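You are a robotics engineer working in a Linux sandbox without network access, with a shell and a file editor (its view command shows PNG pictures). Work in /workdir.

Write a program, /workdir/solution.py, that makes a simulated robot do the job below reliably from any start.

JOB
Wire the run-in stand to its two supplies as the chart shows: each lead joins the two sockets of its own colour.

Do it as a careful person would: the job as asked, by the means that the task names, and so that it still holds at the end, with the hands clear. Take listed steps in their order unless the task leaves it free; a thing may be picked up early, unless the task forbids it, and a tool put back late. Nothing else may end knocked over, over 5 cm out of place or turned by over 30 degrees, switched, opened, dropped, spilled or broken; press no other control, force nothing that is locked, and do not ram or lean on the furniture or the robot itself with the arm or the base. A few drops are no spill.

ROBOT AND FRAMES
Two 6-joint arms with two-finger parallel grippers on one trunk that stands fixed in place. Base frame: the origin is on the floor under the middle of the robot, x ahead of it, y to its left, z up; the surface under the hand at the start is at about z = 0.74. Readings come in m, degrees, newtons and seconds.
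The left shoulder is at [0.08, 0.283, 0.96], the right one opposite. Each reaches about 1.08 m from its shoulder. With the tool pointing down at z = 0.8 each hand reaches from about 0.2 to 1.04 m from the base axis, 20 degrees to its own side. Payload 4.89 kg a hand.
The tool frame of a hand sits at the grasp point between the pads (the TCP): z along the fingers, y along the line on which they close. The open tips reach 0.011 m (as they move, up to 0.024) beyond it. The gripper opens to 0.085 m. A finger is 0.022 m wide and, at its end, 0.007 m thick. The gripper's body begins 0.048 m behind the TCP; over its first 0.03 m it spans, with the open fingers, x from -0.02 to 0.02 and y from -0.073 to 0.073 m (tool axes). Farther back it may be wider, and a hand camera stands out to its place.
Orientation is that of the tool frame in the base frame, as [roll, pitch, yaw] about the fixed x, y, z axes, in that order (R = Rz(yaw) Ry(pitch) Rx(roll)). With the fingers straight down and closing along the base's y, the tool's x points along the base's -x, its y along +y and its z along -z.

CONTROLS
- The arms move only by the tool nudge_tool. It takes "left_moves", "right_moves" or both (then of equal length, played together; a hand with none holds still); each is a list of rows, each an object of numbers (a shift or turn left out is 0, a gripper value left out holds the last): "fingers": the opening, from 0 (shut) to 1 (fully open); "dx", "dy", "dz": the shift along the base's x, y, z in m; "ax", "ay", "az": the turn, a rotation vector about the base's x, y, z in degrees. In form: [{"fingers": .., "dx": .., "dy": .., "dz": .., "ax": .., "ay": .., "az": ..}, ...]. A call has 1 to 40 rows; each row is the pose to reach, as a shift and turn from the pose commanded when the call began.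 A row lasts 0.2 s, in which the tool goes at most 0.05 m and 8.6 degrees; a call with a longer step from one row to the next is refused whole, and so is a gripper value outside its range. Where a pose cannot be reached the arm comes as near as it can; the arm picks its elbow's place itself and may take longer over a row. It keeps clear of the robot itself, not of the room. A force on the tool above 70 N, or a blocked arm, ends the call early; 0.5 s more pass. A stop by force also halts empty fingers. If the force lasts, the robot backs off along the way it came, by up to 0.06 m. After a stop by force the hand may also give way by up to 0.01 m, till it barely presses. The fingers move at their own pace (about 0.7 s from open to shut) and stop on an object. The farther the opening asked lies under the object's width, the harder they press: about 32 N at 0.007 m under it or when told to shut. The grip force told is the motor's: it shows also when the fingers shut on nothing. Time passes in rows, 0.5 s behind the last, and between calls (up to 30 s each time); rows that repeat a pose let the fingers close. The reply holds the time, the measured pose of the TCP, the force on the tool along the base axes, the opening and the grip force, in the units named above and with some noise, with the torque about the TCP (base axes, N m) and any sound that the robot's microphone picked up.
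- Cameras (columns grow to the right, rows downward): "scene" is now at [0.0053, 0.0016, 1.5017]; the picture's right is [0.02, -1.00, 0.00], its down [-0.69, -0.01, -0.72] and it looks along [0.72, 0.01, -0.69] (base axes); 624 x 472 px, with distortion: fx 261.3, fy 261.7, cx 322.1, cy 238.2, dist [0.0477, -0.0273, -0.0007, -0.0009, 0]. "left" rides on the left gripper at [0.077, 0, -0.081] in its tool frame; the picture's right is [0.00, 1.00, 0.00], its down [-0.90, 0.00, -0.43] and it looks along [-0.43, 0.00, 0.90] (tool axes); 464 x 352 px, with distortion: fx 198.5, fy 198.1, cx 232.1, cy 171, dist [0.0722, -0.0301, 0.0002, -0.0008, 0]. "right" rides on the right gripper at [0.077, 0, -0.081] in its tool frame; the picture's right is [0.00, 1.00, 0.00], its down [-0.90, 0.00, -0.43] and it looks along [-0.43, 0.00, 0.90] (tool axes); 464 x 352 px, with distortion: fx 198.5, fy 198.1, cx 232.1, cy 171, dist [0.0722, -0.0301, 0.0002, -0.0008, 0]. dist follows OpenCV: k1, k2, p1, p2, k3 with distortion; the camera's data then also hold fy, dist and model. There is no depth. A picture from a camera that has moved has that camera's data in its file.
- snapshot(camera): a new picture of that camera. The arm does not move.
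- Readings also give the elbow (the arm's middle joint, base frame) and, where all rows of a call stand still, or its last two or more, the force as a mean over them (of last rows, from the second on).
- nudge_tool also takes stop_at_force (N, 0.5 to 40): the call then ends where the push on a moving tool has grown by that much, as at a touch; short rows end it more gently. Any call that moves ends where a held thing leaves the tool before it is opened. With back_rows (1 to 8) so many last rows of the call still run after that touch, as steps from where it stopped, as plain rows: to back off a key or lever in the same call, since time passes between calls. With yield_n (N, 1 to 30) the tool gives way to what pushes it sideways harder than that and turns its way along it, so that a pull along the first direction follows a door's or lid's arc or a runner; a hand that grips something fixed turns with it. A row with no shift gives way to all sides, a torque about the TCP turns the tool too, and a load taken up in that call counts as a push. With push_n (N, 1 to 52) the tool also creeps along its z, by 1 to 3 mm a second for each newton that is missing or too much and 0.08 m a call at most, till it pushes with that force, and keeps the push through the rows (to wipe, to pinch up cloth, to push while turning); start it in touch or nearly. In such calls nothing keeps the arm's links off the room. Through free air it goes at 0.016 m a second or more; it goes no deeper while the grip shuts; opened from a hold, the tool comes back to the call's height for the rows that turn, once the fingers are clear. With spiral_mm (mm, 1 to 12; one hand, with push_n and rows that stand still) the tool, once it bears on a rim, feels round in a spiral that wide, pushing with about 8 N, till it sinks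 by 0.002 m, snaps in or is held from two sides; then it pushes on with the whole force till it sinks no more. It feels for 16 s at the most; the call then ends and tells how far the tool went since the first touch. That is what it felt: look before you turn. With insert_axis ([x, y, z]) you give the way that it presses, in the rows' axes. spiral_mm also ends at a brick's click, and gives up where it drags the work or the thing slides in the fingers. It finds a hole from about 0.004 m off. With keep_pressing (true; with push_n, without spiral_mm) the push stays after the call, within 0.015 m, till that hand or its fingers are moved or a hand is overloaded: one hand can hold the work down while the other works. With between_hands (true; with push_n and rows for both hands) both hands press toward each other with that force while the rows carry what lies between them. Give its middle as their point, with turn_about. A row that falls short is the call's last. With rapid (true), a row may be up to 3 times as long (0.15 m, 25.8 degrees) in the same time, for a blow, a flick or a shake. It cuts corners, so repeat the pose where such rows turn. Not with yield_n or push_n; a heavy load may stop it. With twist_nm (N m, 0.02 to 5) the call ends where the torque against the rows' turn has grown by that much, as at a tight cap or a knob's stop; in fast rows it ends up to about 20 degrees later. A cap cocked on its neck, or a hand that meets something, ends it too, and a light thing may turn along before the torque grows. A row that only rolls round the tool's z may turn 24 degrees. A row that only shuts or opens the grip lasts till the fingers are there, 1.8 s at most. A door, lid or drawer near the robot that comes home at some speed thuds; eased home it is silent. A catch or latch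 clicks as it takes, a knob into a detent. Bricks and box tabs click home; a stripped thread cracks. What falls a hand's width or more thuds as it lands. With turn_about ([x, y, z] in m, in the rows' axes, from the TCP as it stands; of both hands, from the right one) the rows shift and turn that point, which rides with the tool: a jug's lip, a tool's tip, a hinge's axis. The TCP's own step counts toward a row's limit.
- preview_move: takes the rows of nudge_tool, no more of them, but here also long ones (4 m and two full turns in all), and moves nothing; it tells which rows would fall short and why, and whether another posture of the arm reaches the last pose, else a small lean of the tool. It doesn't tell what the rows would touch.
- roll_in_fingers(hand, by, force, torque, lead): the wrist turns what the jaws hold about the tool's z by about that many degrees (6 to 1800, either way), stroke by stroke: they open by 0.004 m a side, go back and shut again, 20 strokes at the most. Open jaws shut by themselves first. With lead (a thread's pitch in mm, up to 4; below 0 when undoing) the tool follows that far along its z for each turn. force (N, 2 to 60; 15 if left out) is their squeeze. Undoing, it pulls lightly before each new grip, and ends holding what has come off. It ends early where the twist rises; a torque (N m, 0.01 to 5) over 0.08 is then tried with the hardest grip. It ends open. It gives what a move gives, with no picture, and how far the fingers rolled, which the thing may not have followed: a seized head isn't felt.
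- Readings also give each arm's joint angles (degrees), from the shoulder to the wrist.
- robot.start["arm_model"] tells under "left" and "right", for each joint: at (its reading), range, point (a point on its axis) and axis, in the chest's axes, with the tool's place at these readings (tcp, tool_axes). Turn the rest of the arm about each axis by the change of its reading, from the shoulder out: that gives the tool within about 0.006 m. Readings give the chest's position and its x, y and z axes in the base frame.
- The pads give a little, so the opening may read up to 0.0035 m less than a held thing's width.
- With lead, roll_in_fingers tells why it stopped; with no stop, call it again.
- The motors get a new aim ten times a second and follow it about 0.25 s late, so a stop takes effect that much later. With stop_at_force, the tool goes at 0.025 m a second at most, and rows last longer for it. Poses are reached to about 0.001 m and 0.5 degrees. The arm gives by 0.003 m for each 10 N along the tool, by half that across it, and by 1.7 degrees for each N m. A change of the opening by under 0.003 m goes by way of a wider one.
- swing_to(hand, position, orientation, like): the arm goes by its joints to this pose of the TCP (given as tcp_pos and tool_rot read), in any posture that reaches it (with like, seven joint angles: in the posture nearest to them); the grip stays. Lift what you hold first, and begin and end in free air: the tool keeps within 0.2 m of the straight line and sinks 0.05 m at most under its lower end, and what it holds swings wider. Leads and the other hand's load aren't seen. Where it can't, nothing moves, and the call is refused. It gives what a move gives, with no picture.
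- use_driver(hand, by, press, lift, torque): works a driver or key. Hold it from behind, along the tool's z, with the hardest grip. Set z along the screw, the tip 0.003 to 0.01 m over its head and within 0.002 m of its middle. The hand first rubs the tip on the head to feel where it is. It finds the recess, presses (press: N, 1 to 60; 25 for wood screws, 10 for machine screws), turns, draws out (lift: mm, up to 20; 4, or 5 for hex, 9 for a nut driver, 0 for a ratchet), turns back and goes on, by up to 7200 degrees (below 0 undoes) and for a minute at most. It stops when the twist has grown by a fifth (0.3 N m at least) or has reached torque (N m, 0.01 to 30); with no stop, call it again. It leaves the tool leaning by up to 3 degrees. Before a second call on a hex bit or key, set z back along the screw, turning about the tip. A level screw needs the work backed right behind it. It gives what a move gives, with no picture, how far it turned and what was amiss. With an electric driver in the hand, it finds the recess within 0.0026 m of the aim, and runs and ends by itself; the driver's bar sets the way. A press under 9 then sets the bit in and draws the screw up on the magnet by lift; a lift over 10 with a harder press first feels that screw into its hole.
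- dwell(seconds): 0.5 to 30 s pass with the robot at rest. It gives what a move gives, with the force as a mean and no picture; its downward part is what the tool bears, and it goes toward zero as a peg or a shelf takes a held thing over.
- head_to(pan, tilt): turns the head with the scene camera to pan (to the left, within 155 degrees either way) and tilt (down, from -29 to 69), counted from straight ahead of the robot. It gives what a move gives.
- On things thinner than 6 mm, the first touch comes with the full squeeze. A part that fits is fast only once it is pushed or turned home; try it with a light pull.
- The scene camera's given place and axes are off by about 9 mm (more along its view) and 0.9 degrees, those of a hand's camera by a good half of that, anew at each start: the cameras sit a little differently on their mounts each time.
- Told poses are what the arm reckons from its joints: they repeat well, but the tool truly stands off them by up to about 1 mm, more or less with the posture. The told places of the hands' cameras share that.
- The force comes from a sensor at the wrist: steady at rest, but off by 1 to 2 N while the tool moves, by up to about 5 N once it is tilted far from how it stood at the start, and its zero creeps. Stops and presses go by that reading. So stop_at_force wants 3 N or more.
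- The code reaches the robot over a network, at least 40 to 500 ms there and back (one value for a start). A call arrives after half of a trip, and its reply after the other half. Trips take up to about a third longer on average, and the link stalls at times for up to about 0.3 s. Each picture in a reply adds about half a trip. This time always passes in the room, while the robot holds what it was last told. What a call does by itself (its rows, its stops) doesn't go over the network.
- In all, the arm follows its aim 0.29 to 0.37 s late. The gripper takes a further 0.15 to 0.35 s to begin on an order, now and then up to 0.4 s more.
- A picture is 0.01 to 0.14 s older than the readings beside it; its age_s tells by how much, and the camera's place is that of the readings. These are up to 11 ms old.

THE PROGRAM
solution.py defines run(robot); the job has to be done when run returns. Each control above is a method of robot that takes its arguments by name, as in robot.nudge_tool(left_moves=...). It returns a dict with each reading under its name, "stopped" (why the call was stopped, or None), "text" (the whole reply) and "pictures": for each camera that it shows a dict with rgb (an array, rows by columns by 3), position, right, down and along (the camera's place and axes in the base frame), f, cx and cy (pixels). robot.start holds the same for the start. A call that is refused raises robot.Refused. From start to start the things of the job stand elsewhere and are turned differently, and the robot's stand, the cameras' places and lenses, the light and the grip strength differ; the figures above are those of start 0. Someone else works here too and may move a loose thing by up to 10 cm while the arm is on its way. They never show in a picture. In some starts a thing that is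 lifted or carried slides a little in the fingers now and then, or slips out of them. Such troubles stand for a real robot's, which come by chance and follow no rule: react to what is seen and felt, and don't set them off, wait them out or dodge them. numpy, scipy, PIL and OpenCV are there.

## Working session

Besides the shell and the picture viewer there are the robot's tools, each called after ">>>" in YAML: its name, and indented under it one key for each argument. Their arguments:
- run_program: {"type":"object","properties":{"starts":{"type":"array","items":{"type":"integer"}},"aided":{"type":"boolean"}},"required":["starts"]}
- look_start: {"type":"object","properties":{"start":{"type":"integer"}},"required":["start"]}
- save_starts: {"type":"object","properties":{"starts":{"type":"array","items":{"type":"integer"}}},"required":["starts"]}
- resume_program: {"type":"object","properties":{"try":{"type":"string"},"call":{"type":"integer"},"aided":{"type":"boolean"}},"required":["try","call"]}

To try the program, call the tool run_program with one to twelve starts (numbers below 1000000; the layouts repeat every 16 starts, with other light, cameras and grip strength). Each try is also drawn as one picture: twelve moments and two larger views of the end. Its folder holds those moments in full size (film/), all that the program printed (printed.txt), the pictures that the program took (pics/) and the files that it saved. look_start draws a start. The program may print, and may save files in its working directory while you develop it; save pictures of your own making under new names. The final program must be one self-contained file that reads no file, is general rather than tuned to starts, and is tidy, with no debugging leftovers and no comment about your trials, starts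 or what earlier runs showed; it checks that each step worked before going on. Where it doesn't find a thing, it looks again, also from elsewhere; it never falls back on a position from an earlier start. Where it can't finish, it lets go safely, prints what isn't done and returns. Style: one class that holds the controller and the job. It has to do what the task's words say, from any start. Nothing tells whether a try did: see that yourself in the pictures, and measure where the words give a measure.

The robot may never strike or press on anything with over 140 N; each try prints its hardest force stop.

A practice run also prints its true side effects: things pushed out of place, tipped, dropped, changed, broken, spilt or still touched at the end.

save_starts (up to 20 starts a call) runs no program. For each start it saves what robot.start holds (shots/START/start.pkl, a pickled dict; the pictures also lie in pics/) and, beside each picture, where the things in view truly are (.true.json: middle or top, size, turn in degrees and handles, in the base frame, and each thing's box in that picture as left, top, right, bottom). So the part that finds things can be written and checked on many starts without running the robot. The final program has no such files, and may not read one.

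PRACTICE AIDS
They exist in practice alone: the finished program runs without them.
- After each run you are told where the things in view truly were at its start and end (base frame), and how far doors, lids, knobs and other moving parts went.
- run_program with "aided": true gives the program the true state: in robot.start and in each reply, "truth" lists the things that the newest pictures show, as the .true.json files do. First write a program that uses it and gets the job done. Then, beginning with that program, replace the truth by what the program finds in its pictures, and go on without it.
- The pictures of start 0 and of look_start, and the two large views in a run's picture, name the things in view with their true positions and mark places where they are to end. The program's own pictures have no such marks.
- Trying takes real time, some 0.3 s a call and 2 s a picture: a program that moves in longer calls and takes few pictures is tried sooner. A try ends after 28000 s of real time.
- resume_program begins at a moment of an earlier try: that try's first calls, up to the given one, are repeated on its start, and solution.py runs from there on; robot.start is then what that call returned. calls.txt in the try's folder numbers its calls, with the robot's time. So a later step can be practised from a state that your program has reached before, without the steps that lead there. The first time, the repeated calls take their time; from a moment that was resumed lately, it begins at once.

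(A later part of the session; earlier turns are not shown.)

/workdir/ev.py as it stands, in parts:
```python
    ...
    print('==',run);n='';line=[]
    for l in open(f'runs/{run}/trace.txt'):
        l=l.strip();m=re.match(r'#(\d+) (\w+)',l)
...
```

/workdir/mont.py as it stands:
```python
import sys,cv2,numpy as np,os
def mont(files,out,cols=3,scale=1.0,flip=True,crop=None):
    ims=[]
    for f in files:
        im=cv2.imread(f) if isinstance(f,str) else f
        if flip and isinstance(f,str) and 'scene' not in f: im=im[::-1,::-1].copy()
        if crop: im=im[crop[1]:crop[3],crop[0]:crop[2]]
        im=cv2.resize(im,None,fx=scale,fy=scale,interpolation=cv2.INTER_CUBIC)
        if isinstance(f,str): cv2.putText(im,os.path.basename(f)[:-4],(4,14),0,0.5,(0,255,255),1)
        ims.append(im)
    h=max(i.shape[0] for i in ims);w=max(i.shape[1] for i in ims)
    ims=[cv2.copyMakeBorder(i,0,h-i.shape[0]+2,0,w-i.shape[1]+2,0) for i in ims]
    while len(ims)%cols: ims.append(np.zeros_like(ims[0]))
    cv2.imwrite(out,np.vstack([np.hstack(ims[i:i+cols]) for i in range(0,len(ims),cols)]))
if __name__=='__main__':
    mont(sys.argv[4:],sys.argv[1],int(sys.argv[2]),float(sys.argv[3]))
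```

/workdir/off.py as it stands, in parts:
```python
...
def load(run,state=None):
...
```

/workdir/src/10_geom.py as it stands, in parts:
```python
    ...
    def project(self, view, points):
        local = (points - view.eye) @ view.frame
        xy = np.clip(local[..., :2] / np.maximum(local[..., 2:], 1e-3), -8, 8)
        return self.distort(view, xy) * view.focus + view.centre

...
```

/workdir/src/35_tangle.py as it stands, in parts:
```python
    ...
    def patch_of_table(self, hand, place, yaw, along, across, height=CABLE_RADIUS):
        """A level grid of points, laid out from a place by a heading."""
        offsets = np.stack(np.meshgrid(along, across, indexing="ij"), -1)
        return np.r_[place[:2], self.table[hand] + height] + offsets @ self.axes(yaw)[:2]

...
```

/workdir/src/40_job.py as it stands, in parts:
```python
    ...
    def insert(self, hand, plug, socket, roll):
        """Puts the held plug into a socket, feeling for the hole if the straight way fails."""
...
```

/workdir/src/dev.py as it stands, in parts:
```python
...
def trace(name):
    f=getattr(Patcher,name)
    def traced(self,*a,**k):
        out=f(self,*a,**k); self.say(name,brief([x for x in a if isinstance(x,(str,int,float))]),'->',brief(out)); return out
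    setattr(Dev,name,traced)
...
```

View /workdir/tmp/a.png

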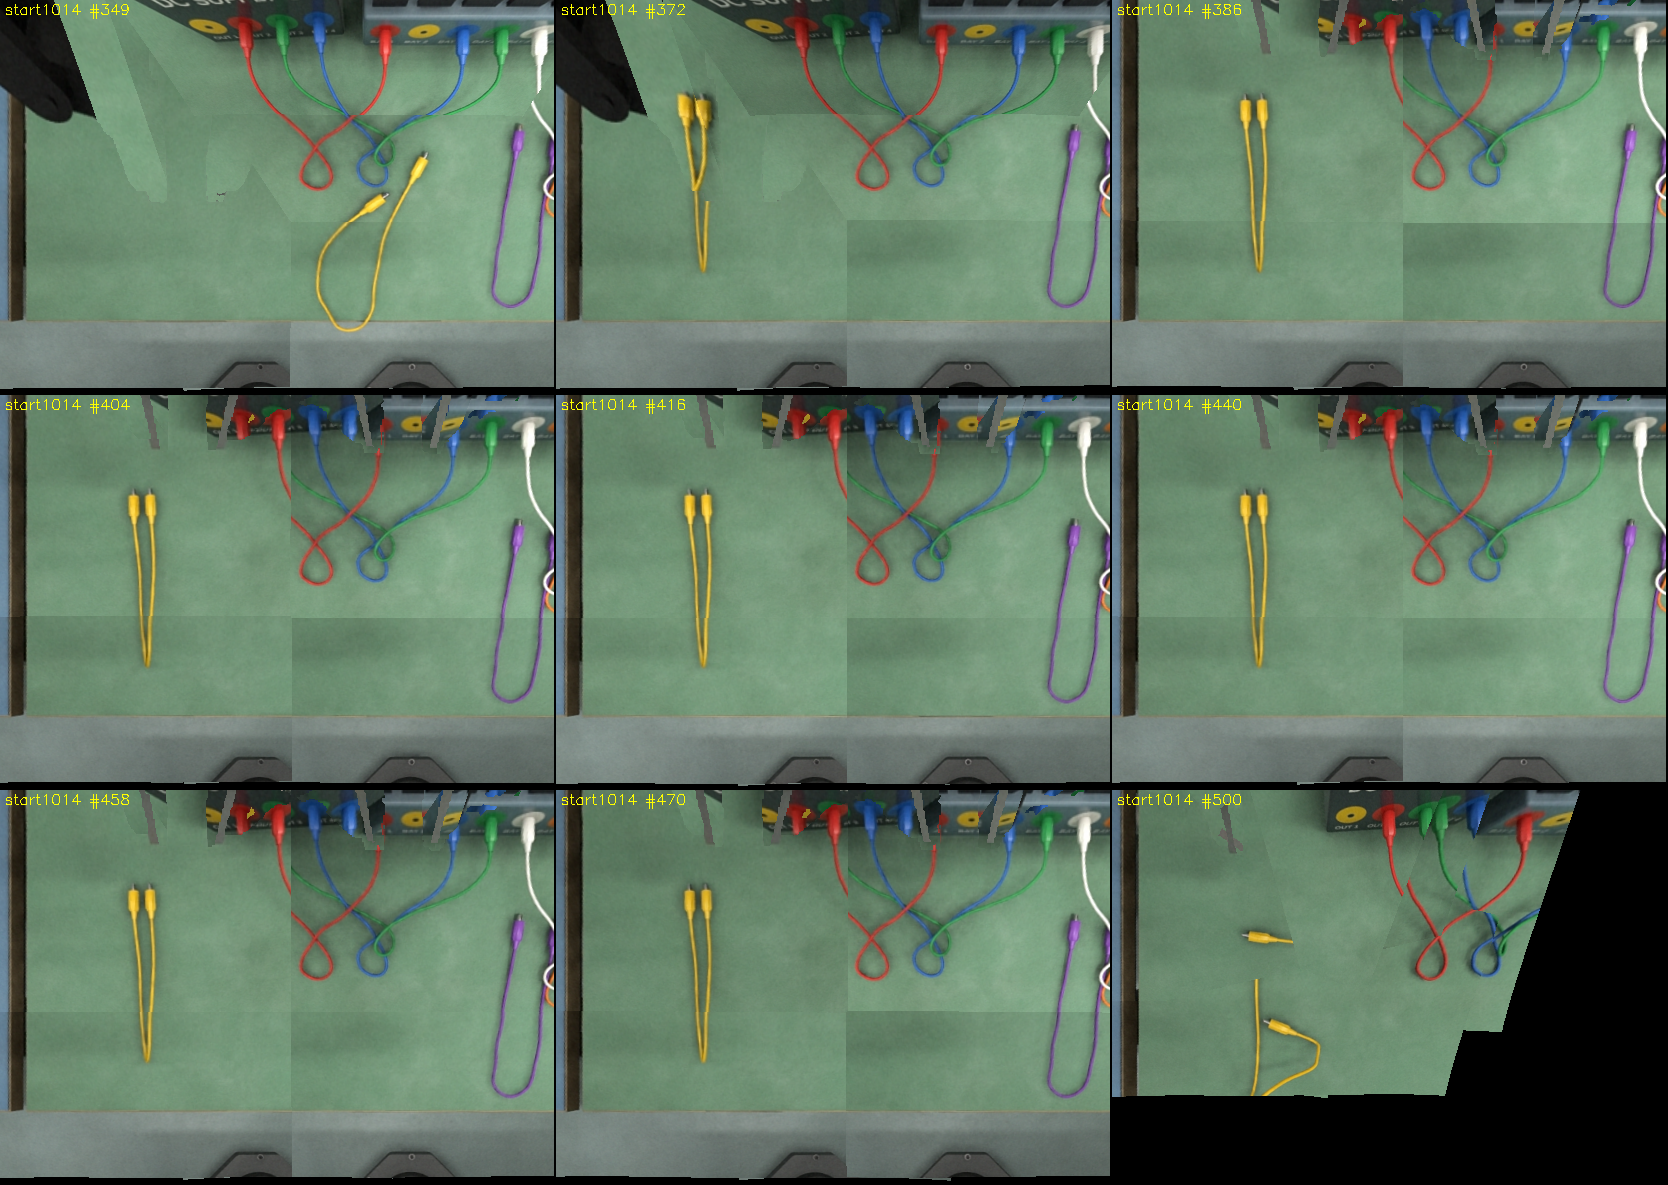

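```bash
cd /workdir && cat > tmp/g.py <<'EOF'
import sys,re;sys.path.insert(0,'/workdir')
from off import *
from mont import mont
ims=[]
for run in sys.argv[1:]:
    j,V=load('runs/'+run)
    for l in open(f'runs/{run}/trace.txt'):
        m=re.match(r'\s*#(\d+) pic (\d+) grip_cable',l)
        if m and V[int(m[2])].gap>0.01: v=V[int(m[2])]
        m=re.match(r'grip_cable \[\w+ (\w+) (\S+)\] -> False',l)
        if m:
            p=v.tool[0].copy();p[2]=j.table[v.hand]+0.0018
            im=cv2.resize(v.rgb[:,:,::-1].astype(np.uint8),None,fx=1.5,fy=1.5,interpolation=cv2.INTER_CUBIC)
            c=j.project(v,j.patch_of_table(v.hand,p,float(m[2]),[-.01,.01],[-.01,.01]).reshape(-1,3)[[0,1,3,2]])
            cv2.polylines(im,[np.int32(c*1.5)],True,(0,0,0))
            im=im[::-1,::-1][100:480,200:500].copy();cv2.putText(im,f'{run[9:]} {v.call} {m[1]} {m[2]}',(4,14),0,0.5,(0,255,255),1);ims.append(im)
mont(ims,'tmp/a.png',6,1.0)
EOF
python3 tmp/g.py 013_start1014 013_start1000 012_start41 012_start23
```

```text
(no output)
```

View /workdir/tmp/a.png

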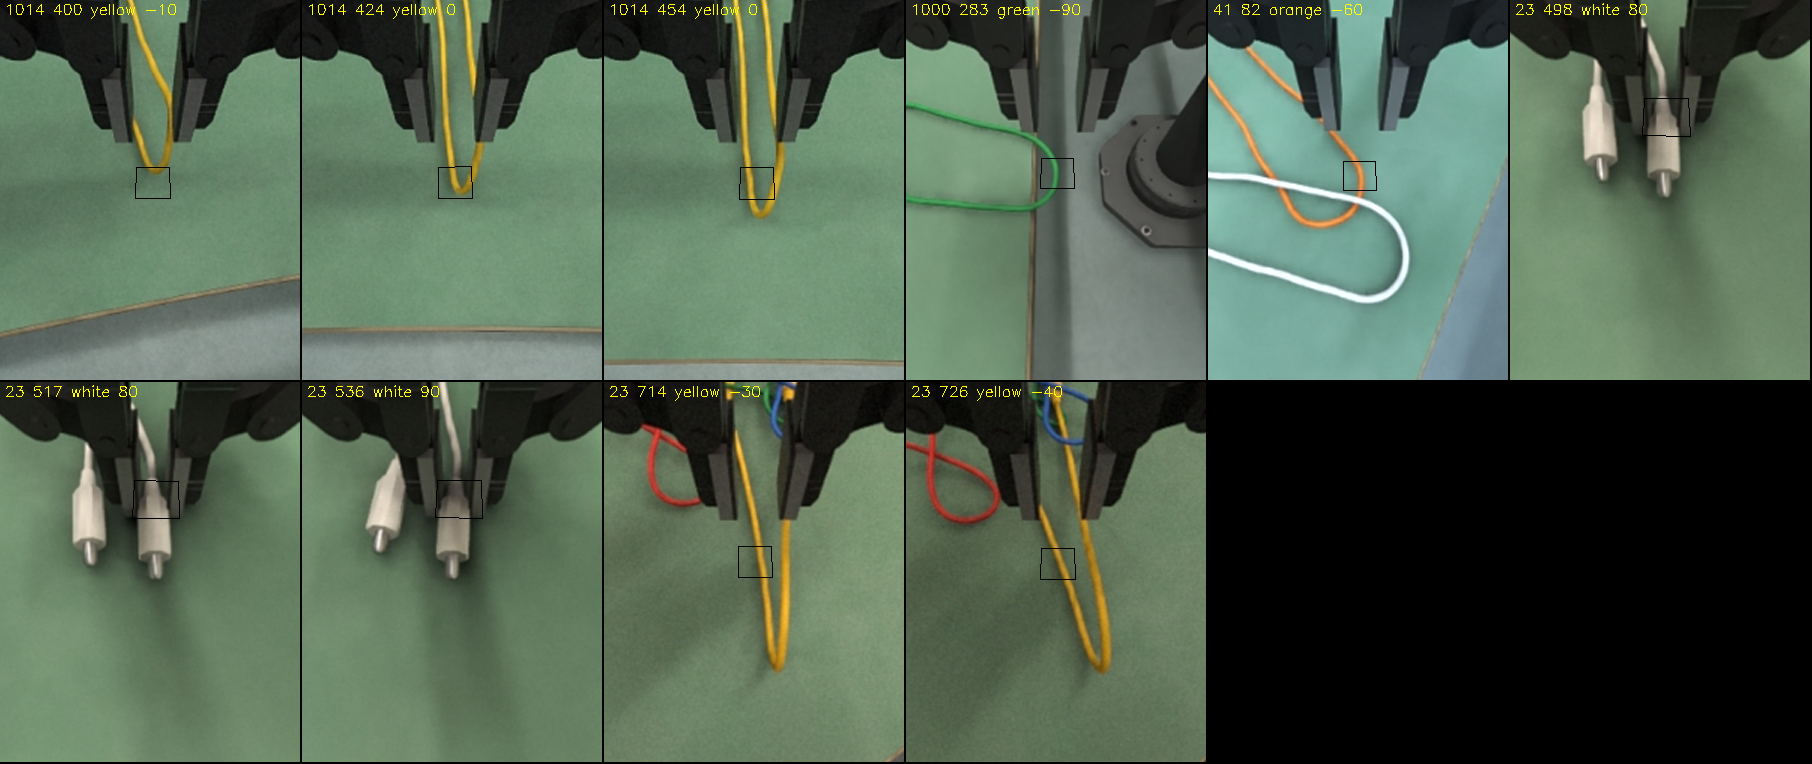

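```bash
cd /workdir && ls && wc -l src/*.py && cat mk.sh && cat src/00_head.py src/10_geom.py
```

```text
an.sh
base.py
ends.py
ev.py
lib.py
mk.sh
mock.py
mont.py
off.py
pics
runs
sh.py
shots
show.py
solution.py
src
src_v1
src_v2
start0
tmp
tr.sh
   72 src/00_head.py
  125 src/10_geom.py
  202 src/20_sockets.py
  192 src/30_leads.py
  125 src/35_tangle.py
  501 src/40_job.py
   52 src/dev.py
    4 src/devrun.py
   15 src/exp1.py
 1288 total
#!/bin/bash
# mk.sh [runfile]: builds the development program
cd /workdir
{ cat src/[0-9]*.py; echo; echo "TRACED='$(cat src/traced.txt)'.split()"; cat src/dev.py; cat ${1:-src/devrun.py}; } > solution.py
python3 -c "import ast;ast.parse(open('solution.py').read())"
"""Wires the run-in stand to its two supplies: each lead joins the two sockets of its colour."""
from types import SimpleNamespace

import cv2
import numpy as np
from scipy import ndimage
from scipy.optimize import least_squares, linear_sum_assignment
from scipy.sparse.csgraph import dijkstra, minimum_spanning_tree
from scipy.spatial.distance import cdist
from scipy.spatial.transform import Rotation

UP = np.array([0.0, 0.0, 1.0])
SIDE = {"left": 1, "right": -1}

# Colours of the leads and rings, as multiples of the mat's red, green and blue.
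COLOURS = {
    "red": (1.75, 0.36, 0.38), "orange": (2.10, 0.85, 0.35), "yellow": (1.95, 1.26, 0.35),
    "green": (0.42, 1.00, 0.62), "blue": (0.40, 0.68, 1.50), "purple": (1.16, 0.48, 1.42),
    "white": (2.00, 1.60, 1.88),
}
MAT_TINT = np.array([0.787, 1.0, 0.812])

# The equipment (m).
TABLE_GUESS = 0.74
CELL = 0.0015
LOOP_LENGTH = 0.24
CABLE_RADIUS = 0.0018
SOCKET_HEIGHT, RING_RADIUS = 0.042, 0.0158
SUPPLY_SOCKETS = {"left": 4, "right": 3}
STAND_SOCKETS = 7
BOX_MARGIN, BOX_DEPTH, BOX_HEIGHT = 0.024, 0.14, 0.103

# A plug as (distance ahead of the body's front, radius) along its axis.
PLUG_RADIUS, BARREL = 0.006, 0.0105
BODY = ((0.0, 0.006), (-0.021, 0.006), (-0.026, 0.0042))
SLEEVE = ((-0.026, 0.0036), (-0.0355, 0.0025))
TAIL = ((-0.0355, 0.0018), (-0.042, 0.0018))
PIN = ((BARREL, 0.003), (0.0, 0.003))

# The gripper (m).
FINGER_TIP = 0.0243
CAMERA = np.array([0.077, 0.0, -0.081])
STRADDLE = 0.021

# The arm (m): its shoulder, the wrist's distance behind the fingers, and how near and how far apart the two may get.
SHOULDER, WRIST = np.array([0.06, 0.42, 0.96]), 0.242
FOLD, REACH = 0.31, 0.9

# The hold on a plug: the tool's lean in degrees, and its place ahead, left and up from the body's front.
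TILT = 10
HOLD = np.array([-0.0201, 0.0, 0.0215])
CARRY_HEIGHT = 0.07

TRIES_PER_LEAD, ROUNDS = 16, 90


class Patcher:
    """Controller of both arms, and the wiring job."""

    def __init__(self, robot):
        self.robot = robot
        self.now = robot.start
        self.mount = {hand: np.zeros(6) for hand in SIDE}
        self.table = {hand: TABLE_GUESS for hand in SIDE}
        self.boxes = {}
        self.sockets = []
        self.bench = None
        self.records = {colour: SimpleNamespace(tries=0, laid=0, tows=0, misses=0, balked=False, bad_holds=[])
                        for colour in COLOURS}
        self.shaken = set()
        self.working = "right"

    # ---------------------------------------------------------------- geometry

    @staticmethod
    def axes(yaw, pitch=0.0):
        """Rows: ahead, to the left and up, for a heading and a rise in degrees."""
        return Rotation.from_euler("ZY", [yaw, -pitch], degrees=True).as_matrix().T

    @staticmethod
    def attitude(yaw, tilt, roll=0.0):
        """Tool axes with the fingers down, their tips leaning ahead by tilt and the camera behind."""
        return Rotation.from_euler("ZYX", [yaw, -tilt, roll], degrees=True).as_matrix() @ np.diag([-1.0, 1.0, -1.0])

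    @staticmethod
    def spin(axis, angle):
        return Rotation.from_rotvec(axis * angle, degrees=True).as_matrix()

    @staticmethod
    def distort(view, xy):
        k1, k2, p1, p2, k3 = view.dist
        x, y = xy[..., 0], xy[..., 1]
        r2 = np.minimum(x * x + y * y, 2.6)
        gain = 1 + r2 * (k1 + r2 * (k2 + r2 * k3))
        return np.stack([x * gain + 2 * p1 * x * y + p2 * (r2 + 2 * x * x),
                         y * gain + 2 * p2 * x * y + p1 * (r2 + 2 * y * y)], -1)

    def project(self, view, points):
        local = (points - view.eye) @ view.frame
        xy = np.clip(local[..., :2] / np.maximum(local[..., 2:], 1e-3), -8, 8)
        return self.distort(view, xy) * view.focus + view.centre

    def unproject(self, view, pixels, height):
        """Where the rays of these pixels meet a level plane; far away for rays that don't."""
        seen = (pixels - view.centre) / view.focus
        xy = seen.copy()
        for _ in range(6):
            xy += seen - self.distort(view, xy)
        rays = np.concatenate([xy, np.ones_like(xy[..., :1])], -1) @ view.frame.T
        return view.eye + rays * (view.eye[2] - height) / np.maximum(-rays[..., 2:], 1e-3)

    def sample(self, view, image, points, outside=0.0):
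        """Values of an image of this view at points of the room."""
        pixels = np.moveaxis(self.project(view, points)[..., ::-1], -1, 0)
        layers = [ndimage.map_coordinates(layer, pixels, order=1, cval=outside)
                  for layer in np.moveaxis(np.atleast_3d(image), -1, 0)]
        return np.stack(layers, -1) if image.ndim == 3 else layers[0]

    # ---------------------------------------------------------------- controller

    def pose(self, hand):
        turn = Rotation.from_euler("xyz", self.now[hand + "_tool_rot"], degrees=True)
        return np.array(self.now[hand + "_tcp_pos"]), turn.as_matrix()

    def gap(self, hand):
        return self.now[hand + "_finger_gap"]

    def heard(self, sound):
        return sound in self.now["text"]

    @staticmethod
    def bearing(hand, place):
        """The heading from a hand's shoulder to a place."""
        x, y, _ = place - SHOULDER * (1, SIDE[hand], 1)
        return np.degrees(np.arctan2(y, x))

    @staticmethod
    def overreach(hand, place, turn):
        """By how much this pose would stretch the arm too far; below zero, by how much it would fold it too tightly."""
        stretch = np.linalg.norm(place - WRIST * turn[:, 2] - SHOULDER * (1, SIDE[hand], 1))
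        return stretch - np.clip(stretch, FOLD, REACH)

    def within_reach(self, hand, place, turn):
        return place - self.overreach(hand, place, turn) * self.axes(self.bearing(hand, place))[0]

    def nudge(self, hand, steps, gap=None, **options):
        """Plays rows of shift and turn; tells whether they ran to their end."""
        rows = [dict(zip(("dx", "dy", "dz", "ax", "ay", "az"), map(float, step))) for step in steps]
        if gap is not None:
            for row in rows:
                row["fingers"] = gap / 0.085
        self.now = self.robot.nudge_tool(**{hand + "_moves": rows}, **options)
        if self.heard("pop"):
            self.shaken = set(SIDE)
        return not self.now["stopped"]

    def shift(self, hand, by, gap=None, step=0.01, **options):
        count = int(np.clip(np.ceil(np.linalg.norm(by) / step), 1, 38))
        shares = np.minimum(np.arange(1, count + 3) / count, 1)
        return self.nudge(hand, np.outer(shares, np.r_[by, 0, 0, 0]), gap, **options)

    def travel(self, hand, *poses, gap=None, step=0.04, **options):
        """Goes through these poses in straight lines; tells whether it got to the last."""
        way = []
        place, turn = self.pose(hand)
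        for goal, goal_turn in poses:
            spin = Rotation.from_matrix(goal_turn @ turn.T).as_rotvec()
            count = int(np.ceil(max(np.linalg.norm(goal - place) / step, np.degrees(np.linalg.norm(spin)) / 7, 0.1)))
            way += [(place + (goal - place) * s, Rotation.from_rotvec(spin * s).as_matrix() @ turn)
                    for s in np.arange(1, count + 1) / count]
            place, turn = goal, goal_turn
        for first in range(0, len(way), 20):
            here, here_turn = self.pose(hand)
            steps = [np.r_[p - here, Rotation.from_matrix(r @ here_turn.T).as_rotvec(degrees=True)]
                     for p, r in way[first:first + 20]]
            if not self.nudge(hand, steps + steps[-1:] * 2, gap, **options):
                return False
        return np.linalg.norm(self.pose(hand)[0] - place) < 0.004

    def look(self, hand):
        picture = self.robot.snapshot(camera=hand)["pictures"][hand]
        told = Rotation.from_matrix(np.stack([picture[k] for k in ("right", "down", "along")], 1))
        view = SimpleNamespace(
            hand=hand, rgb=np.asarray(picture["rgb"], np.float32), tool=self.pose(hand),
            gap=self.gap(hand), told=(np.array(picture["position"]), told.as_matrix()),
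            focus=np.array([picture["f"], picture.get("fy", picture["f"])]),
            centre=np.array([picture["cx"], picture["cy"]]), dist=picture.get("dist", np.zeros(5)))
        return self.mounted(view, self.mount[hand])

    @staticmethod
    def mounted(view, mount):
        """Corrects the camera's told place by the shift and turn that it has on its mount."""
        eye, frame = view.told
        view.eye = eye + frame @ mount[:3]
        view.frame = frame @ Rotation.from_rotvec(mount[3:]).as_matrix()
        return view
```

```bash
cd /workdir && cat src/20_sockets.py
```

```text
    # ---------------------------------------------------------------- sockets

    def circles(self, yaw, radii, count):
        """Offsets of points on circles in an upright face with this heading."""
        angles = np.arange(count) * 2 * np.pi / count
        rim = np.outer(np.cos(angles), self.axes(yaw)[1]) + np.outer(np.sin(angles), UP)
        return np.multiply.outer(radii, rim)

    def find_rings(self, view):
        """Evenly coloured discs of a ring's size with a dark hole in the middle."""
        value = view.rgb.max(2)
        dent = np.max([ndimage.gaussian_filter(value, 2 * s) - ndimage.gaussian_filter(value, s) for s in (0.8, 1.5, 3)], 0)
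        holes = np.argwhere((dent == ndimage.maximum_filter(dent, 5)) & (dent > 4))[:, ::-1].astype(float)
        places = self.unproject(view, holes, self.table[view.hand] + SOCKET_HEIGHT)
        places = places[(np.linalg.norm(places - view.eye, axis=1) < 0.7) & (places[:, 0] > view.eye[0])]
        headings = (-25, 0, 25)
        scores = []
        for yaw in headings:
            seen = self.sample(view, view.rgb, places[:, None, None] + self.circles(yaw, [0, 0.008, 0.011, 0.019], 24))
            colour = np.median(seen[:, 1:3], (1, 2))
            off = np.linalg.norm(seen - colour[:, None, None], axis=-1)
            contrast = np.minimum(np.percentile(off[:, 3], 15, 1), 2 * (colour.max(1) - seen[:, 0, 0].max(1)))
            scores.append(contrast / (np.percentile(off[:, 1:3], 90, (1, 2)) + 4))
        rings = []
        for i in np.argsort(-np.max(scores, 0)):
            if np.max(scores, 0)[i] > 1.5 and all(np.linalg.norm(places[i] - r.place) > 0.02 for r in rings):
                ring = self.centre_ring(view, places[i], headings[np.argmax(scores, 0)[i]])
                if ring:
                    rings.append(ring)
        return rings

    def centre_ring(self, view, place, yaw):
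        """Fits a ring's outline; None unless it is all there and of the right size."""
        radii = np.linspace(0.010, 0.0205, 36)
        angles = np.arange(48) * 2 * np.pi / 48
        waves = np.stack([np.ones(48)] + [f(k * angles) for k in (1, 2) for f in (np.cos, np.sin)], 1)
        for _ in range(3):
            seen = self.sample(view, view.rgb, place + self.circles(yaw, radii, 48))
            inner, outer = seen[:4].mean(0), seen[-4:].mean(0)
            share = ((seen - outer) * (inner - outer)).sum(-1) / (((inner - outer) ** 2).sum(-1) + 1e-6)
            edge = radii[0] + np.clip(share, -0.2, 1.2).mean(0) * np.ptp(radii)
            fit = np.linalg.lstsq(waves, edge, rcond=None)[0]
            place = place + fit[1] * self.axes(yaw)[1] + fit[2] * UP
        if np.std(edge - waves @ fit) > 0.0004 or not 0.0135 < fit[0] < 0.018:
            return None
        pixel = self.project(view, place)
        return SimpleNamespace(view=view, pixel=pixel, rgb=np.median(inner, 0),
                               place=self.unproject(view, pixel, self.table[view.hand] + SOCKET_HEIGHT))

    def ring_rows(self, hand, rings):
        """Sorts sightings into sockets, and these into the hand's supply and the stand, left to right."""
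        groups = []
        for ring in sorted(rings, key=lambda r: np.linalg.norm(r.place - r.view.eye)):
            near = [g for g in groups if abs(g[0].place[1] - ring.place[1]) < 0.018
                    and abs(g[0].place[0] - ring.place[0]) < 0.03]
            if near:
                near[0].append(ring)
            else:
                groups.append([ring])
        rows, last = [], None
        for group in sorted(groups, key=lambda g: -g[0].place[1]):
            place = np.median([r.place for r in group], 0)
            if last is None or np.linalg.norm(place - last) > 0.053:
                rows.append([])
            rows[-1].append(group)
            last = place
        rows = [row for row in rows if len(row) > 1][::SIDE[hand]]
        for supply, stand in zip(rows, rows[1:]):
            if (len(supply), len(stand)) == (SUPPLY_SOCKETS[hand], STAND_SOCKETS):
                return supply, stand
        return None

    def row_places(self, row, count):
        """The sockets of a row given as middle, heading and spacing, left to right."""
        return row[:3] - np.outer((np.arange(count) - (count - 1) / 2) * row[4], self.axes(row[3])[1])

    def adjust(self, hand, rows):
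        """Solves for the camera's mount and both rows at once; gives the rows and the typical miss in pixels."""
        guess = [self.mount[hand]]
        for row in rows:
            places = np.array([group[0].place for group in row])
            span = places[0] - places[-1]
            guess.append(np.r_[places.mean(0), np.degrees(np.arctan2(-span[0], span[1])),
                               np.linalg.norm(span) / (len(row) - 1)])
        views = list({id(r.view): r.view for row in rows for group in row for r in group}.values())

        def misses(x):
            for view in views:
                self.mounted(view, x[:6])
            out = [self.project(ring.view, place) - ring.pixel
                   for row, params in zip(rows, x[6:].reshape(2, 5))
                   for group, place in zip(row, self.row_places(params, len(row))) for ring in group]
            return np.r_[np.ravel(out), x[:3] * 20, x[3:6] * 10]

        fit = least_squares(misses, np.concatenate(guess), x_scale="jac", loss="soft_l1", f_scale=0.3)
        return fit.x[:6], fit.x[6:].reshape(2, 5), np.median(np.abs(fit.fun))

    def survey(self, hand, closer):
        """Finds the sockets of the stand and of this hand's supply, and calibrates the hand's camera on them."""
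        self.take_over(hand)
        rings = []
        for x, y in ((0.55, 0.12), (0.62, 0.22), (0.62, 0.02), (0.45, 0.12), (0.7, 0.3), (0.7, -0.05)):
            spot = np.array([x, y * SIDE[hand], self.table[hand] + 0.19 - closer])
            self.travel(hand, (spot, self.attitude(0, 42)), gap=0.085)
            rings += self.find_rings(self.look(hand))
            rows = self.ring_rows(hand, rings)
            if rows:
                break
        else:
            return False
        places = np.array([group[0].place for row in rows for group in row])
        middle = places.mean(0)
        span = rows[1][0][0].place - rows[1][-1][0].place
        heading = np.degrees(np.arctan2(-span[0], span[1]))
        for swing, tilt, roll, reach, aside in ((-30, 20, 0, 0.18, 0), (0, 25, 22, 0.16, 0), (30, 20, 0, 0.18, 0),
                                                (0, 0, 0, 0.17, -0.06), (0, 25, -22, 0.16, 0),
                                                (0, 42, 0, 0.17, 0.06)):
            turn = self.attitude(heading + swing, tilt, roll)
            spot = middle + aside * self.axes(heading)[1] - turn @ np.array([-0.43, 0, 0.9]) * (reach - closer) + 0.03 * UP
            self.travel(hand, (spot, turn))
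            rings += self.find_rings(self.look(hand))
        rows = self.ring_rows(hand, rings)
        if not rows:
            return False
        mount, fitted, miss = self.adjust(hand, rows)
        if miss > 0.3:
            return False
        self.mount[hand] = mount
        self.table[hand] = fitted[:, 2].mean() - SOCKET_HEIGHT
        self.note_sockets(hand, rows, fitted)
        return True

    def note_sockets(self, hand, rows, fitted):
        """Names the rings' colours; the hand takes those of its supply and their partners on the stand."""
        names = list(COLOURS)
        wanted = np.array(list(COLOURS.values())) * MAT_TINT
        wanted /= wanted.sum(1, keepdims=True)
        seen = [np.array([np.median([r.rgb for r in group], 0) for group in row]) for row in rows]
        white = seen[1][np.argmax(seen[1].min(1))]
        mine = None
        for name, colours, row in zip((hand, "stand"), seen, fitted):
            tints = colours / white
            tints /= tints.sum(1, keepdims=True)
            found = [names[k] for k in linear_sum_assignment(((tints[:, None] - wanted) ** 2).sum(-1))[1]]
            mine = mine or found
            self.boxes[name] = SimpleNamespace(place=row[:3], yaw=row[3], spacing=row[4], colours=found,
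                                               half=(len(found) - 1) / 2 * row[4] + BOX_MARGIN)
            self.sockets += [SimpleNamespace(hand=hand, colour=colour, place=place, yaw=row[3], box=name,
                                             wired=False, doubted=False)
                             for colour, place in zip(found, self.row_places(row, len(found))) if colour in mine]

    def ring_match(self, view, box, moves, slack):
        """How well the rings' upper edges show where these moves (ahead, left, turn) would put a box."""
        angles = np.radians(np.arange(-30, 211, 15))
        rim = np.multiply.outer([RING_RADIUS - slack, RING_RADIUS + slack], np.c_[np.cos(angles), np.sin(angles)])
        turns = np.radians(box.yaw + moves[:, 2])
        left = np.c_[-np.sin(turns), np.cos(turns), 0 * turns][:, None, None]
        middles = (box.place + moves[:, :2] @ self.axes(box.yaw)[:2])[:, None, None]
        scores = []
        for k, colour in enumerate(box.colours):
            across = ((len(box.colours) - 1) / 2 - k) * box.spacing
            layers = np.dstack([view.ratio, np.where(view.fingers, np.nan, view.colours[colour])])
            seen = self.sample(view, layers, middles + (across + rim[..., :1]) * left + rim[..., 1:] * UP, np.nan)
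            inner, outer = seen[:, 0], seen[:, 1]
            edge = np.linalg.norm((inner - outer)[..., :3], axis=-1) / np.linalg.norm(np.array(COLOURS[colour]) - 0.5)
            scores.append(np.nan_to_num(edge * np.clip((inner - outer)[..., 3] / 0.3, 0, 1)).mean(1))
        return np.sum(scores, 0)

    def box_move(self, view, box, reach):
        """The move within this reach that best explains a box's rings, and how many rings' worth bear it out."""
        best = np.zeros(3)
        for span, step, turn, slack in ((reach, 0.004, 8, 0.004), (0.005, 0.001, 3, 0.002), (0.0012, 0.0003, 0.7, 0.0012)):
            shifts = np.arange(-span, span + step / 2, step)
            moves = best + np.stack(np.meshgrid(shifts, shifts, np.arange(-3, 4) * turn), -1).reshape(-1, 3)
            scores = self.ring_match(view, box, moves, slack)
            best = moves[scores.argmax()]
        return best, scores.max()

    def follow_box(self, view, name):
        """Takes note if a box no longer stands where it stood."""
        box = self.boxes[name]
        move, score = self.box_move(view, box, 0.12)
        stayed = self.ring_match(view, box, np.zeros((1, 3)), 0.0012)[0]
        if score < max(1.6 * stayed, 0.1 * len(box.colours)):
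            return
        place, yaw = box.place + move[:2] @ self.axes(box.yaw)[:2], box.yaw + move[2]
        for socket in self.sockets:
            if socket.box == name:
                socket.place = place + (socket.place - box.place) @ self.axes(box.yaw).T @ self.axes(yaw)
                socket.yaw += move[2]
                socket.doubted = False
        box.place, box.yaw = place, yaw

    def find_hole(self, view, socket):
        """How far to the left of its known place a socket's hole shows; None if it doesn't show."""
        steps = np.arange(-0.005, 0.0051, 0.00025)
        across = np.stack(np.meshgrid(steps, steps, indexing="ij"), -1).reshape(-1, 2)
        places = socket.place + across @ self.axes(socket.yaw)[1:]
        rings = self.circles(socket.yaw, [0.0005, 0.0015, 0.0045, 0.005], 16)
        seen = self.sample(view, view.rgb.max(2), places[:, None, None] + rings)
        contrast = np.percentile(seen[:, 2:], 25, (1, 2)) - seen[:, :2].mean((1, 2))
        return across[contrast.argmax(), 0] if contrast.max() > 12 else None
```

```bash
cd /workdir && cat src/30_leads.py
```

```text
    # ---------------------------------------------------------------- seeing the leads

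    @staticmethod
    def finger_parts(gap):
        """Corner points of the gripper's convex parts in the tool's axes."""
        tip = FINGER_TIP - 0.0133 * (gap / 0.085) ** 3
        inner = gap / 2
        slabs = [[(0.011, inner, inner + 0.007, tip), (0.011, inner, inner + 0.007, tip - 0.0375)],
                 [(0.0075, inner + 0.006, inner + 0.011, tip - 0.004), (0.0085, inner + 0.006, inner + 0.015, tip - 0.012),
                  (0.0135, inner + 0.002, inner + 0.02, tip - 0.036)],
                 [(0.0195, inner + 0.002, inner + 0.016, tip - 0.038), (0.0195, 0.008, 0.03, -0.08),
                  (0.0135, inner, inner + 0.03, tip - 0.04), (0.0135, 0.03, 0.055 + 0.2 * gap, -0.05)]]
        parts = [np.array([(sx * x, sy * y, z) for x, *ys, z in slab for y in ys for sx in (-1, 1)])
                 for slab in slabs for sy in (-1, 1)]
        return parts + [np.array([(x, y, z) for x in (-0.02, 0.02) for y in (-0.03, 0.03) for z in (-0.05, -0.08)])]

    def box_corners(self, box, hand):
        ahead, left, _ = self.axes(box.yaw)
        foot = np.r_[box.place[:2], self.table[hand]]
        return np.array([foot + a * ahead + b * left + c * UP for a in (0, BOX_DEPTH)
                         for b in (-box.half, box.half) for c in (0, BOX_HEIGHT)])

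    def silhouette(self, view, parts, margin=0):
        """Mask of the pixels that these convex parts of the room cover."""
        mask = np.zeros(view.rgb.shape[:2], np.uint8)
        for points in parts:
            between = (points[:, None] + points[None]).reshape(-1, 3) / 2
            hull = cv2.convexHull(np.round(self.project(view, between)).astype(np.int32))
            cv2.fillConvexPoly(mask, hull, 1)
        return cv2.dilate(mask, np.ones((2 * margin + 1,) * 2, np.uint8)) > 0

    def paint(self, view):
        """Adds to a view how strongly each pixel has each lead's colour, and which pixels hand and boxes hide."""
        place, turn = view.tool
        hand = self.silhouette(view, [place + part @ turn.T for part in self.finger_parts(view.gap)], 1)
        view.boxes = self.silhouette(view, [self.box_corners(b, view.hand) for b in self.boxes.values()], 1)
        view.hidden = hand | view.boxes
        rgb = cv2.GaussianBlur(view.rgb, (0, 0), 0.6)
        tint = rgb / np.maximum(rgb[..., 1:2], 1)
        matlike = ~view.hidden & (np.abs(tint - MAT_TINT).max(2) < 0.13) & (tint[..., ::2].max(2) < 0.92)
        mat = np.median(rgb[matlike if matlike.sum() > 500 else ~hand], 0)
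        view.ratio = ratio = rgb / mat
        bright = ratio.mean(2)
        chroma = (ratio - bright[..., None]) / (bright[..., None] + 0.08)
        matlike = ~view.hidden & (np.linalg.norm(chroma, axis=2) < 0.07) & (bright < 1.45)
        level = np.maximum((cv2.GaussianBlur(bright * matlike, (0, 0), 9) + 0.01)
                           / (cv2.GaussianBlur(matlike.astype(np.float32), (0, 0), 9) + 0.01), 0.6)
        names = [name for name in COLOURS if name != "white"]
        hues = np.array([np.array(COLOURS[name]) / np.mean(COLOURS[name]) - 1 for name in names])
        sizes = np.linalg.norm(hues, axis=1)
        along = chroma @ (hues / sizes[:, None]).T
        nearest = along.argmax(2)
        view.colours = {}
        for k, name in enumerate(names):
            part = np.clip(np.where(nearest == k, along[..., k] / sizes[k], 0), 0, 1)
            view.colours[name] = (part / (part + (1 - part) * np.mean(COLOURS[name]))).astype(np.float32)
        pale = np.clip((0.33 - np.linalg.norm(chroma, axis=2)) / 0.1, 0, 1)
        white = pale * np.clip((np.minimum(ratio[..., 0], ratio[..., 2]) / level - 1.05) / 0.65, 0, 1)
        for name in names:
            view.colours[name] *= 1 - white
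        view.colours["white"] = white.astype(np.float32)
        view.likeness = dict(zip(names, np.moveaxis(along, 2, 0)), white=white)
        dull = (bright < 0.68) & (self.others(view, None) < 0.45)
        view.fingers = hand & (cv2.dilate(dull.astype(np.uint8), np.ones((3, 3), np.uint8)) > 0)
        view.hidden = view.fingers | view.boxes
        lit = np.clip((ratio.max(2) / level - 0.85) / 0.25, 0, 1)
        view.thin = {name: cv2.morphologyEx(layer, cv2.MORPH_TOPHAT, np.ones((25, 25), np.uint8))
                     * (lit if COLOURS[name][0] > 1.5 else 1) for name, layer in view.colours.items()}
        return view

    @staticmethod
    def others(view, colour):
        return np.max([layer for name, layer in view.colours.items() if name != colour], 0)

    def plug_points(self, place, yaw, pitch, shape):
        """Corners of one eight-sided part of a plug."""
        angles = (np.arange(8) + 0.5) * np.pi / 4
        corners = [(s, r * np.cos(a) / np.cos(np.pi / 8), r * np.sin(a) / np.cos(np.pi / 8))
                   for s, r in shape for a in angles]
        return place + np.array(corners) @ self.axes(yaw, pitch)

    def outside(self, view, pixels, pose, shapes):
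        """How far these pixels lie outside the picture of a plug's parts; pose is place, heading and rise."""
        nearest = np.inf
        for shape in shapes:
            corners = self.project(view, self.plug_points(pose[:3], pose[3], pose[4], shape))
            hull = corners[cv2.convexHull(corners.astype(np.float32), returnPoints=False).ravel()]
            edges = np.roll(hull, -1, 0) - hull
            normals = edges[:, ::-1] * (1, -1) / np.maximum(np.linalg.norm(edges, axis=1, keepdims=True), 1e-9)
            nearest = np.minimum(nearest, (pixels @ normals.T - (hull * normals).sum(1)).max(1))
        return nearest

    def plug_patch(self, view, colour, pose, hidden):
        """The usable pixels round a plug, and how much of its colour they have."""
        middle = pose[:3] - 0.018 * self.axes(pose[3], pose[4])[0]
        scale = view.focus[0] / max((middle - view.eye) @ view.frame[:, 2], 0.03)
        reach = int(0.045 * scale) + 4
        u, v = np.round(self.project(view, middle)).astype(int)
        height, width = hidden.shape
        rows, cols = np.meshgrid(np.arange(max(v - reach, 0), min(v + reach, height)),
                                 np.arange(max(u - reach, 0), min(u + reach, width)), indexing="ij")
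        rows, cols = rows.ravel(), cols.ravel()
        pixels = np.c_[cols, rows].astype(float)
        if not len(pixels):
            return None
        distance = self.outside(view, pixels, pose, (BODY, SLEEVE))
        own = view.colours[colour][rows, cols]
        usable = (distance < 0.003 * scale + 1.5) & ~hidden[rows, cols]
        usable &= ndimage.maximum_filter(self.others(view, colour) * (view.colours[colour] < 0.2), 3)[rows, cols] < 0.45
        core = distance < -0.8
        if (usable & core).sum() < 12:
            return None
        full = max(np.percentile(own[usable & core], 50), 0.5)
        return SimpleNamespace(view=view, pixels=pixels[usable], own=np.clip(own[usable] / full, 0, 1),
                               seen=(usable & core).sum() / core.sum())

    def patch_misses(self, patch, pose):
        distance = self.outside(patch.view, patch.pixels, pose, (BODY, SLEEVE, TAIL))
        return 0.5 - 0.5 * np.tanh(distance / 1.1) - patch.own

    def fit_plug(self, views, colour, pose, loose=1.0):
        """Fits a plug that lies on or near the table to its outlines in these views."""
        rest = self.table[views[0].hand] + PLUG_RADIUS
        for _ in range(2):
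            patches = [p for p in (self.plug_patch(v, colour, pose, v.hidden) for v in views) if p]
            if not patches:
                return None

            def misses(x):
                return np.concatenate([self.patch_misses(p, x) for p in patches]
                                      + [[(x[2] - rest) / (0.002 * loose), x[4] / (6 * loose)]])

            pose = self.solve(misses, pose, np.array([1e-4, 1e-4, 1e-4, 0.3, 0.3]))
        misfit = max(np.sum(self.patch_misses(p, pose) ** 2) / max(np.sum(p.own), 1) for p in patches)
        return SimpleNamespace(colour=colour, pose=pose, place=pose[:3], yaw=(pose[3] + 180) % 360 - 180, pitch=pose[4],
                               misfit=misfit, seen=patches[-1].seen if patches[-1].view is views[-1] else 0.0)

    @staticmethod
    def solve(misses, start, steps):
        """Damped least squares by finite differences of the given steps."""
        x, now = np.array(start, float), misses(start)
        for _ in range(10):
            slopes = np.stack([misses(x + step) - now for step in np.diag(steps)], 1)
            normal = slopes.T @ slopes
            move = -np.linalg.solve(normal + 1e-4 * np.eye(len(x)) * (1 + normal), slopes.T @ now)
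            move /= max(np.abs(move).max() / 25, 1)
            x = x + move * steps
            now = misses(x)
            if np.abs(move).max() < 0.5:
                break
        return x

    def find_plugs(self, view, colour):
        """The plugs of this colour that lie on the table in a view, best first."""
        rest = self.table[view.hand] + PLUG_RADIUS
        own = np.clip(view.colours[colour] / 0.75, 0, 1) * ~view.hidden
        own_or_covered = np.maximum(own, 0.5 * ((self.others(view, colour) > 0.4) | view.hidden))
        xs, ys = np.meshgrid(np.arange(-0.3, 0.3, 0.0015), np.arange(-0.36, 0.36, 0.0015), indexing="ij")
        grid = np.stack([xs + view.eye[0], ys + view.eye[1], np.full_like(xs, rest)], -1)
        thick = ndimage.gaussian_filter(self.sample(view, own, grid), 2.6)
        peaks = grid[(thick == ndimage.maximum_filter(thick, 7)) & (thick > 0.5)]
        inside = [(s, t) for s in np.arange(-0.021, 0, 0.003) for t in (-0.004, 0, 0.004)]
        inside += [(s, 0) for s in np.arange(-0.042, -0.022, 0.002)]
        beside = [(s, t) for s in np.arange(-0.021, 0, 0.006) for t in (-0.0105, 0.0105)]
        beside += [(s, t) for s in (-0.036, -0.04) for t in (-0.0065, 0.0065)]
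        beside += [(s, t) for s in (0.007, 0.01, 0.013) for t in (-0.002, 0, 0.002)]
        yaws = np.arange(-180, 180, 10)
        frames = np.array([self.axes(yaw)[:2] for yaw in yaws])
        fronts = np.array([(s, t) for s in (0.006, 0.009, 0.012, 0.015, 0.018) for t in (-0.002, 0, 0.002)])
        plugs = []
        for peak in peaks:
            places = peak + np.einsum("fk,ykd->yfd", fronts, frames)
            score = sum(sign * self.sample(view, own_or_covered,
                                           places[:, :, None] + np.einsum("pk,ykd->ypd", points, frames)[:, None], 0.5).mean(2)
                        for sign, points in ((1, inside), (-1, beside)))
            i, k = np.unravel_index(score.argmax(), score.shape)
            if score[i, k] > 0.4 and all(np.linalg.norm(p.place - places[i, k]) > 0.006 for p in plugs):
                plug = self.fit_plug([view], colour, np.r_[places[i, k], yaws[i], 0.0], loose=0.1)
                if plug and plug.misfit < 0.3 and plug.seen > 0.35:
                    plugs.append(plug)
        return self.distinct(plugs)

    def distinct(self, plugs):
        """The best sighting of each plug, best first."""
        best = []
        for plug in sorted(plugs, key=lambda p: p.misfit / p.seen):
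            if all(np.linalg.norm(self.middle(plug) - self.middle(other)) > 0.011 for other in best):
                best.append(plug)
        return best

    def middle(self, plug):
        return plug.place - 0.012 * self.axes(plug.yaw, plug.pitch)[0]
```

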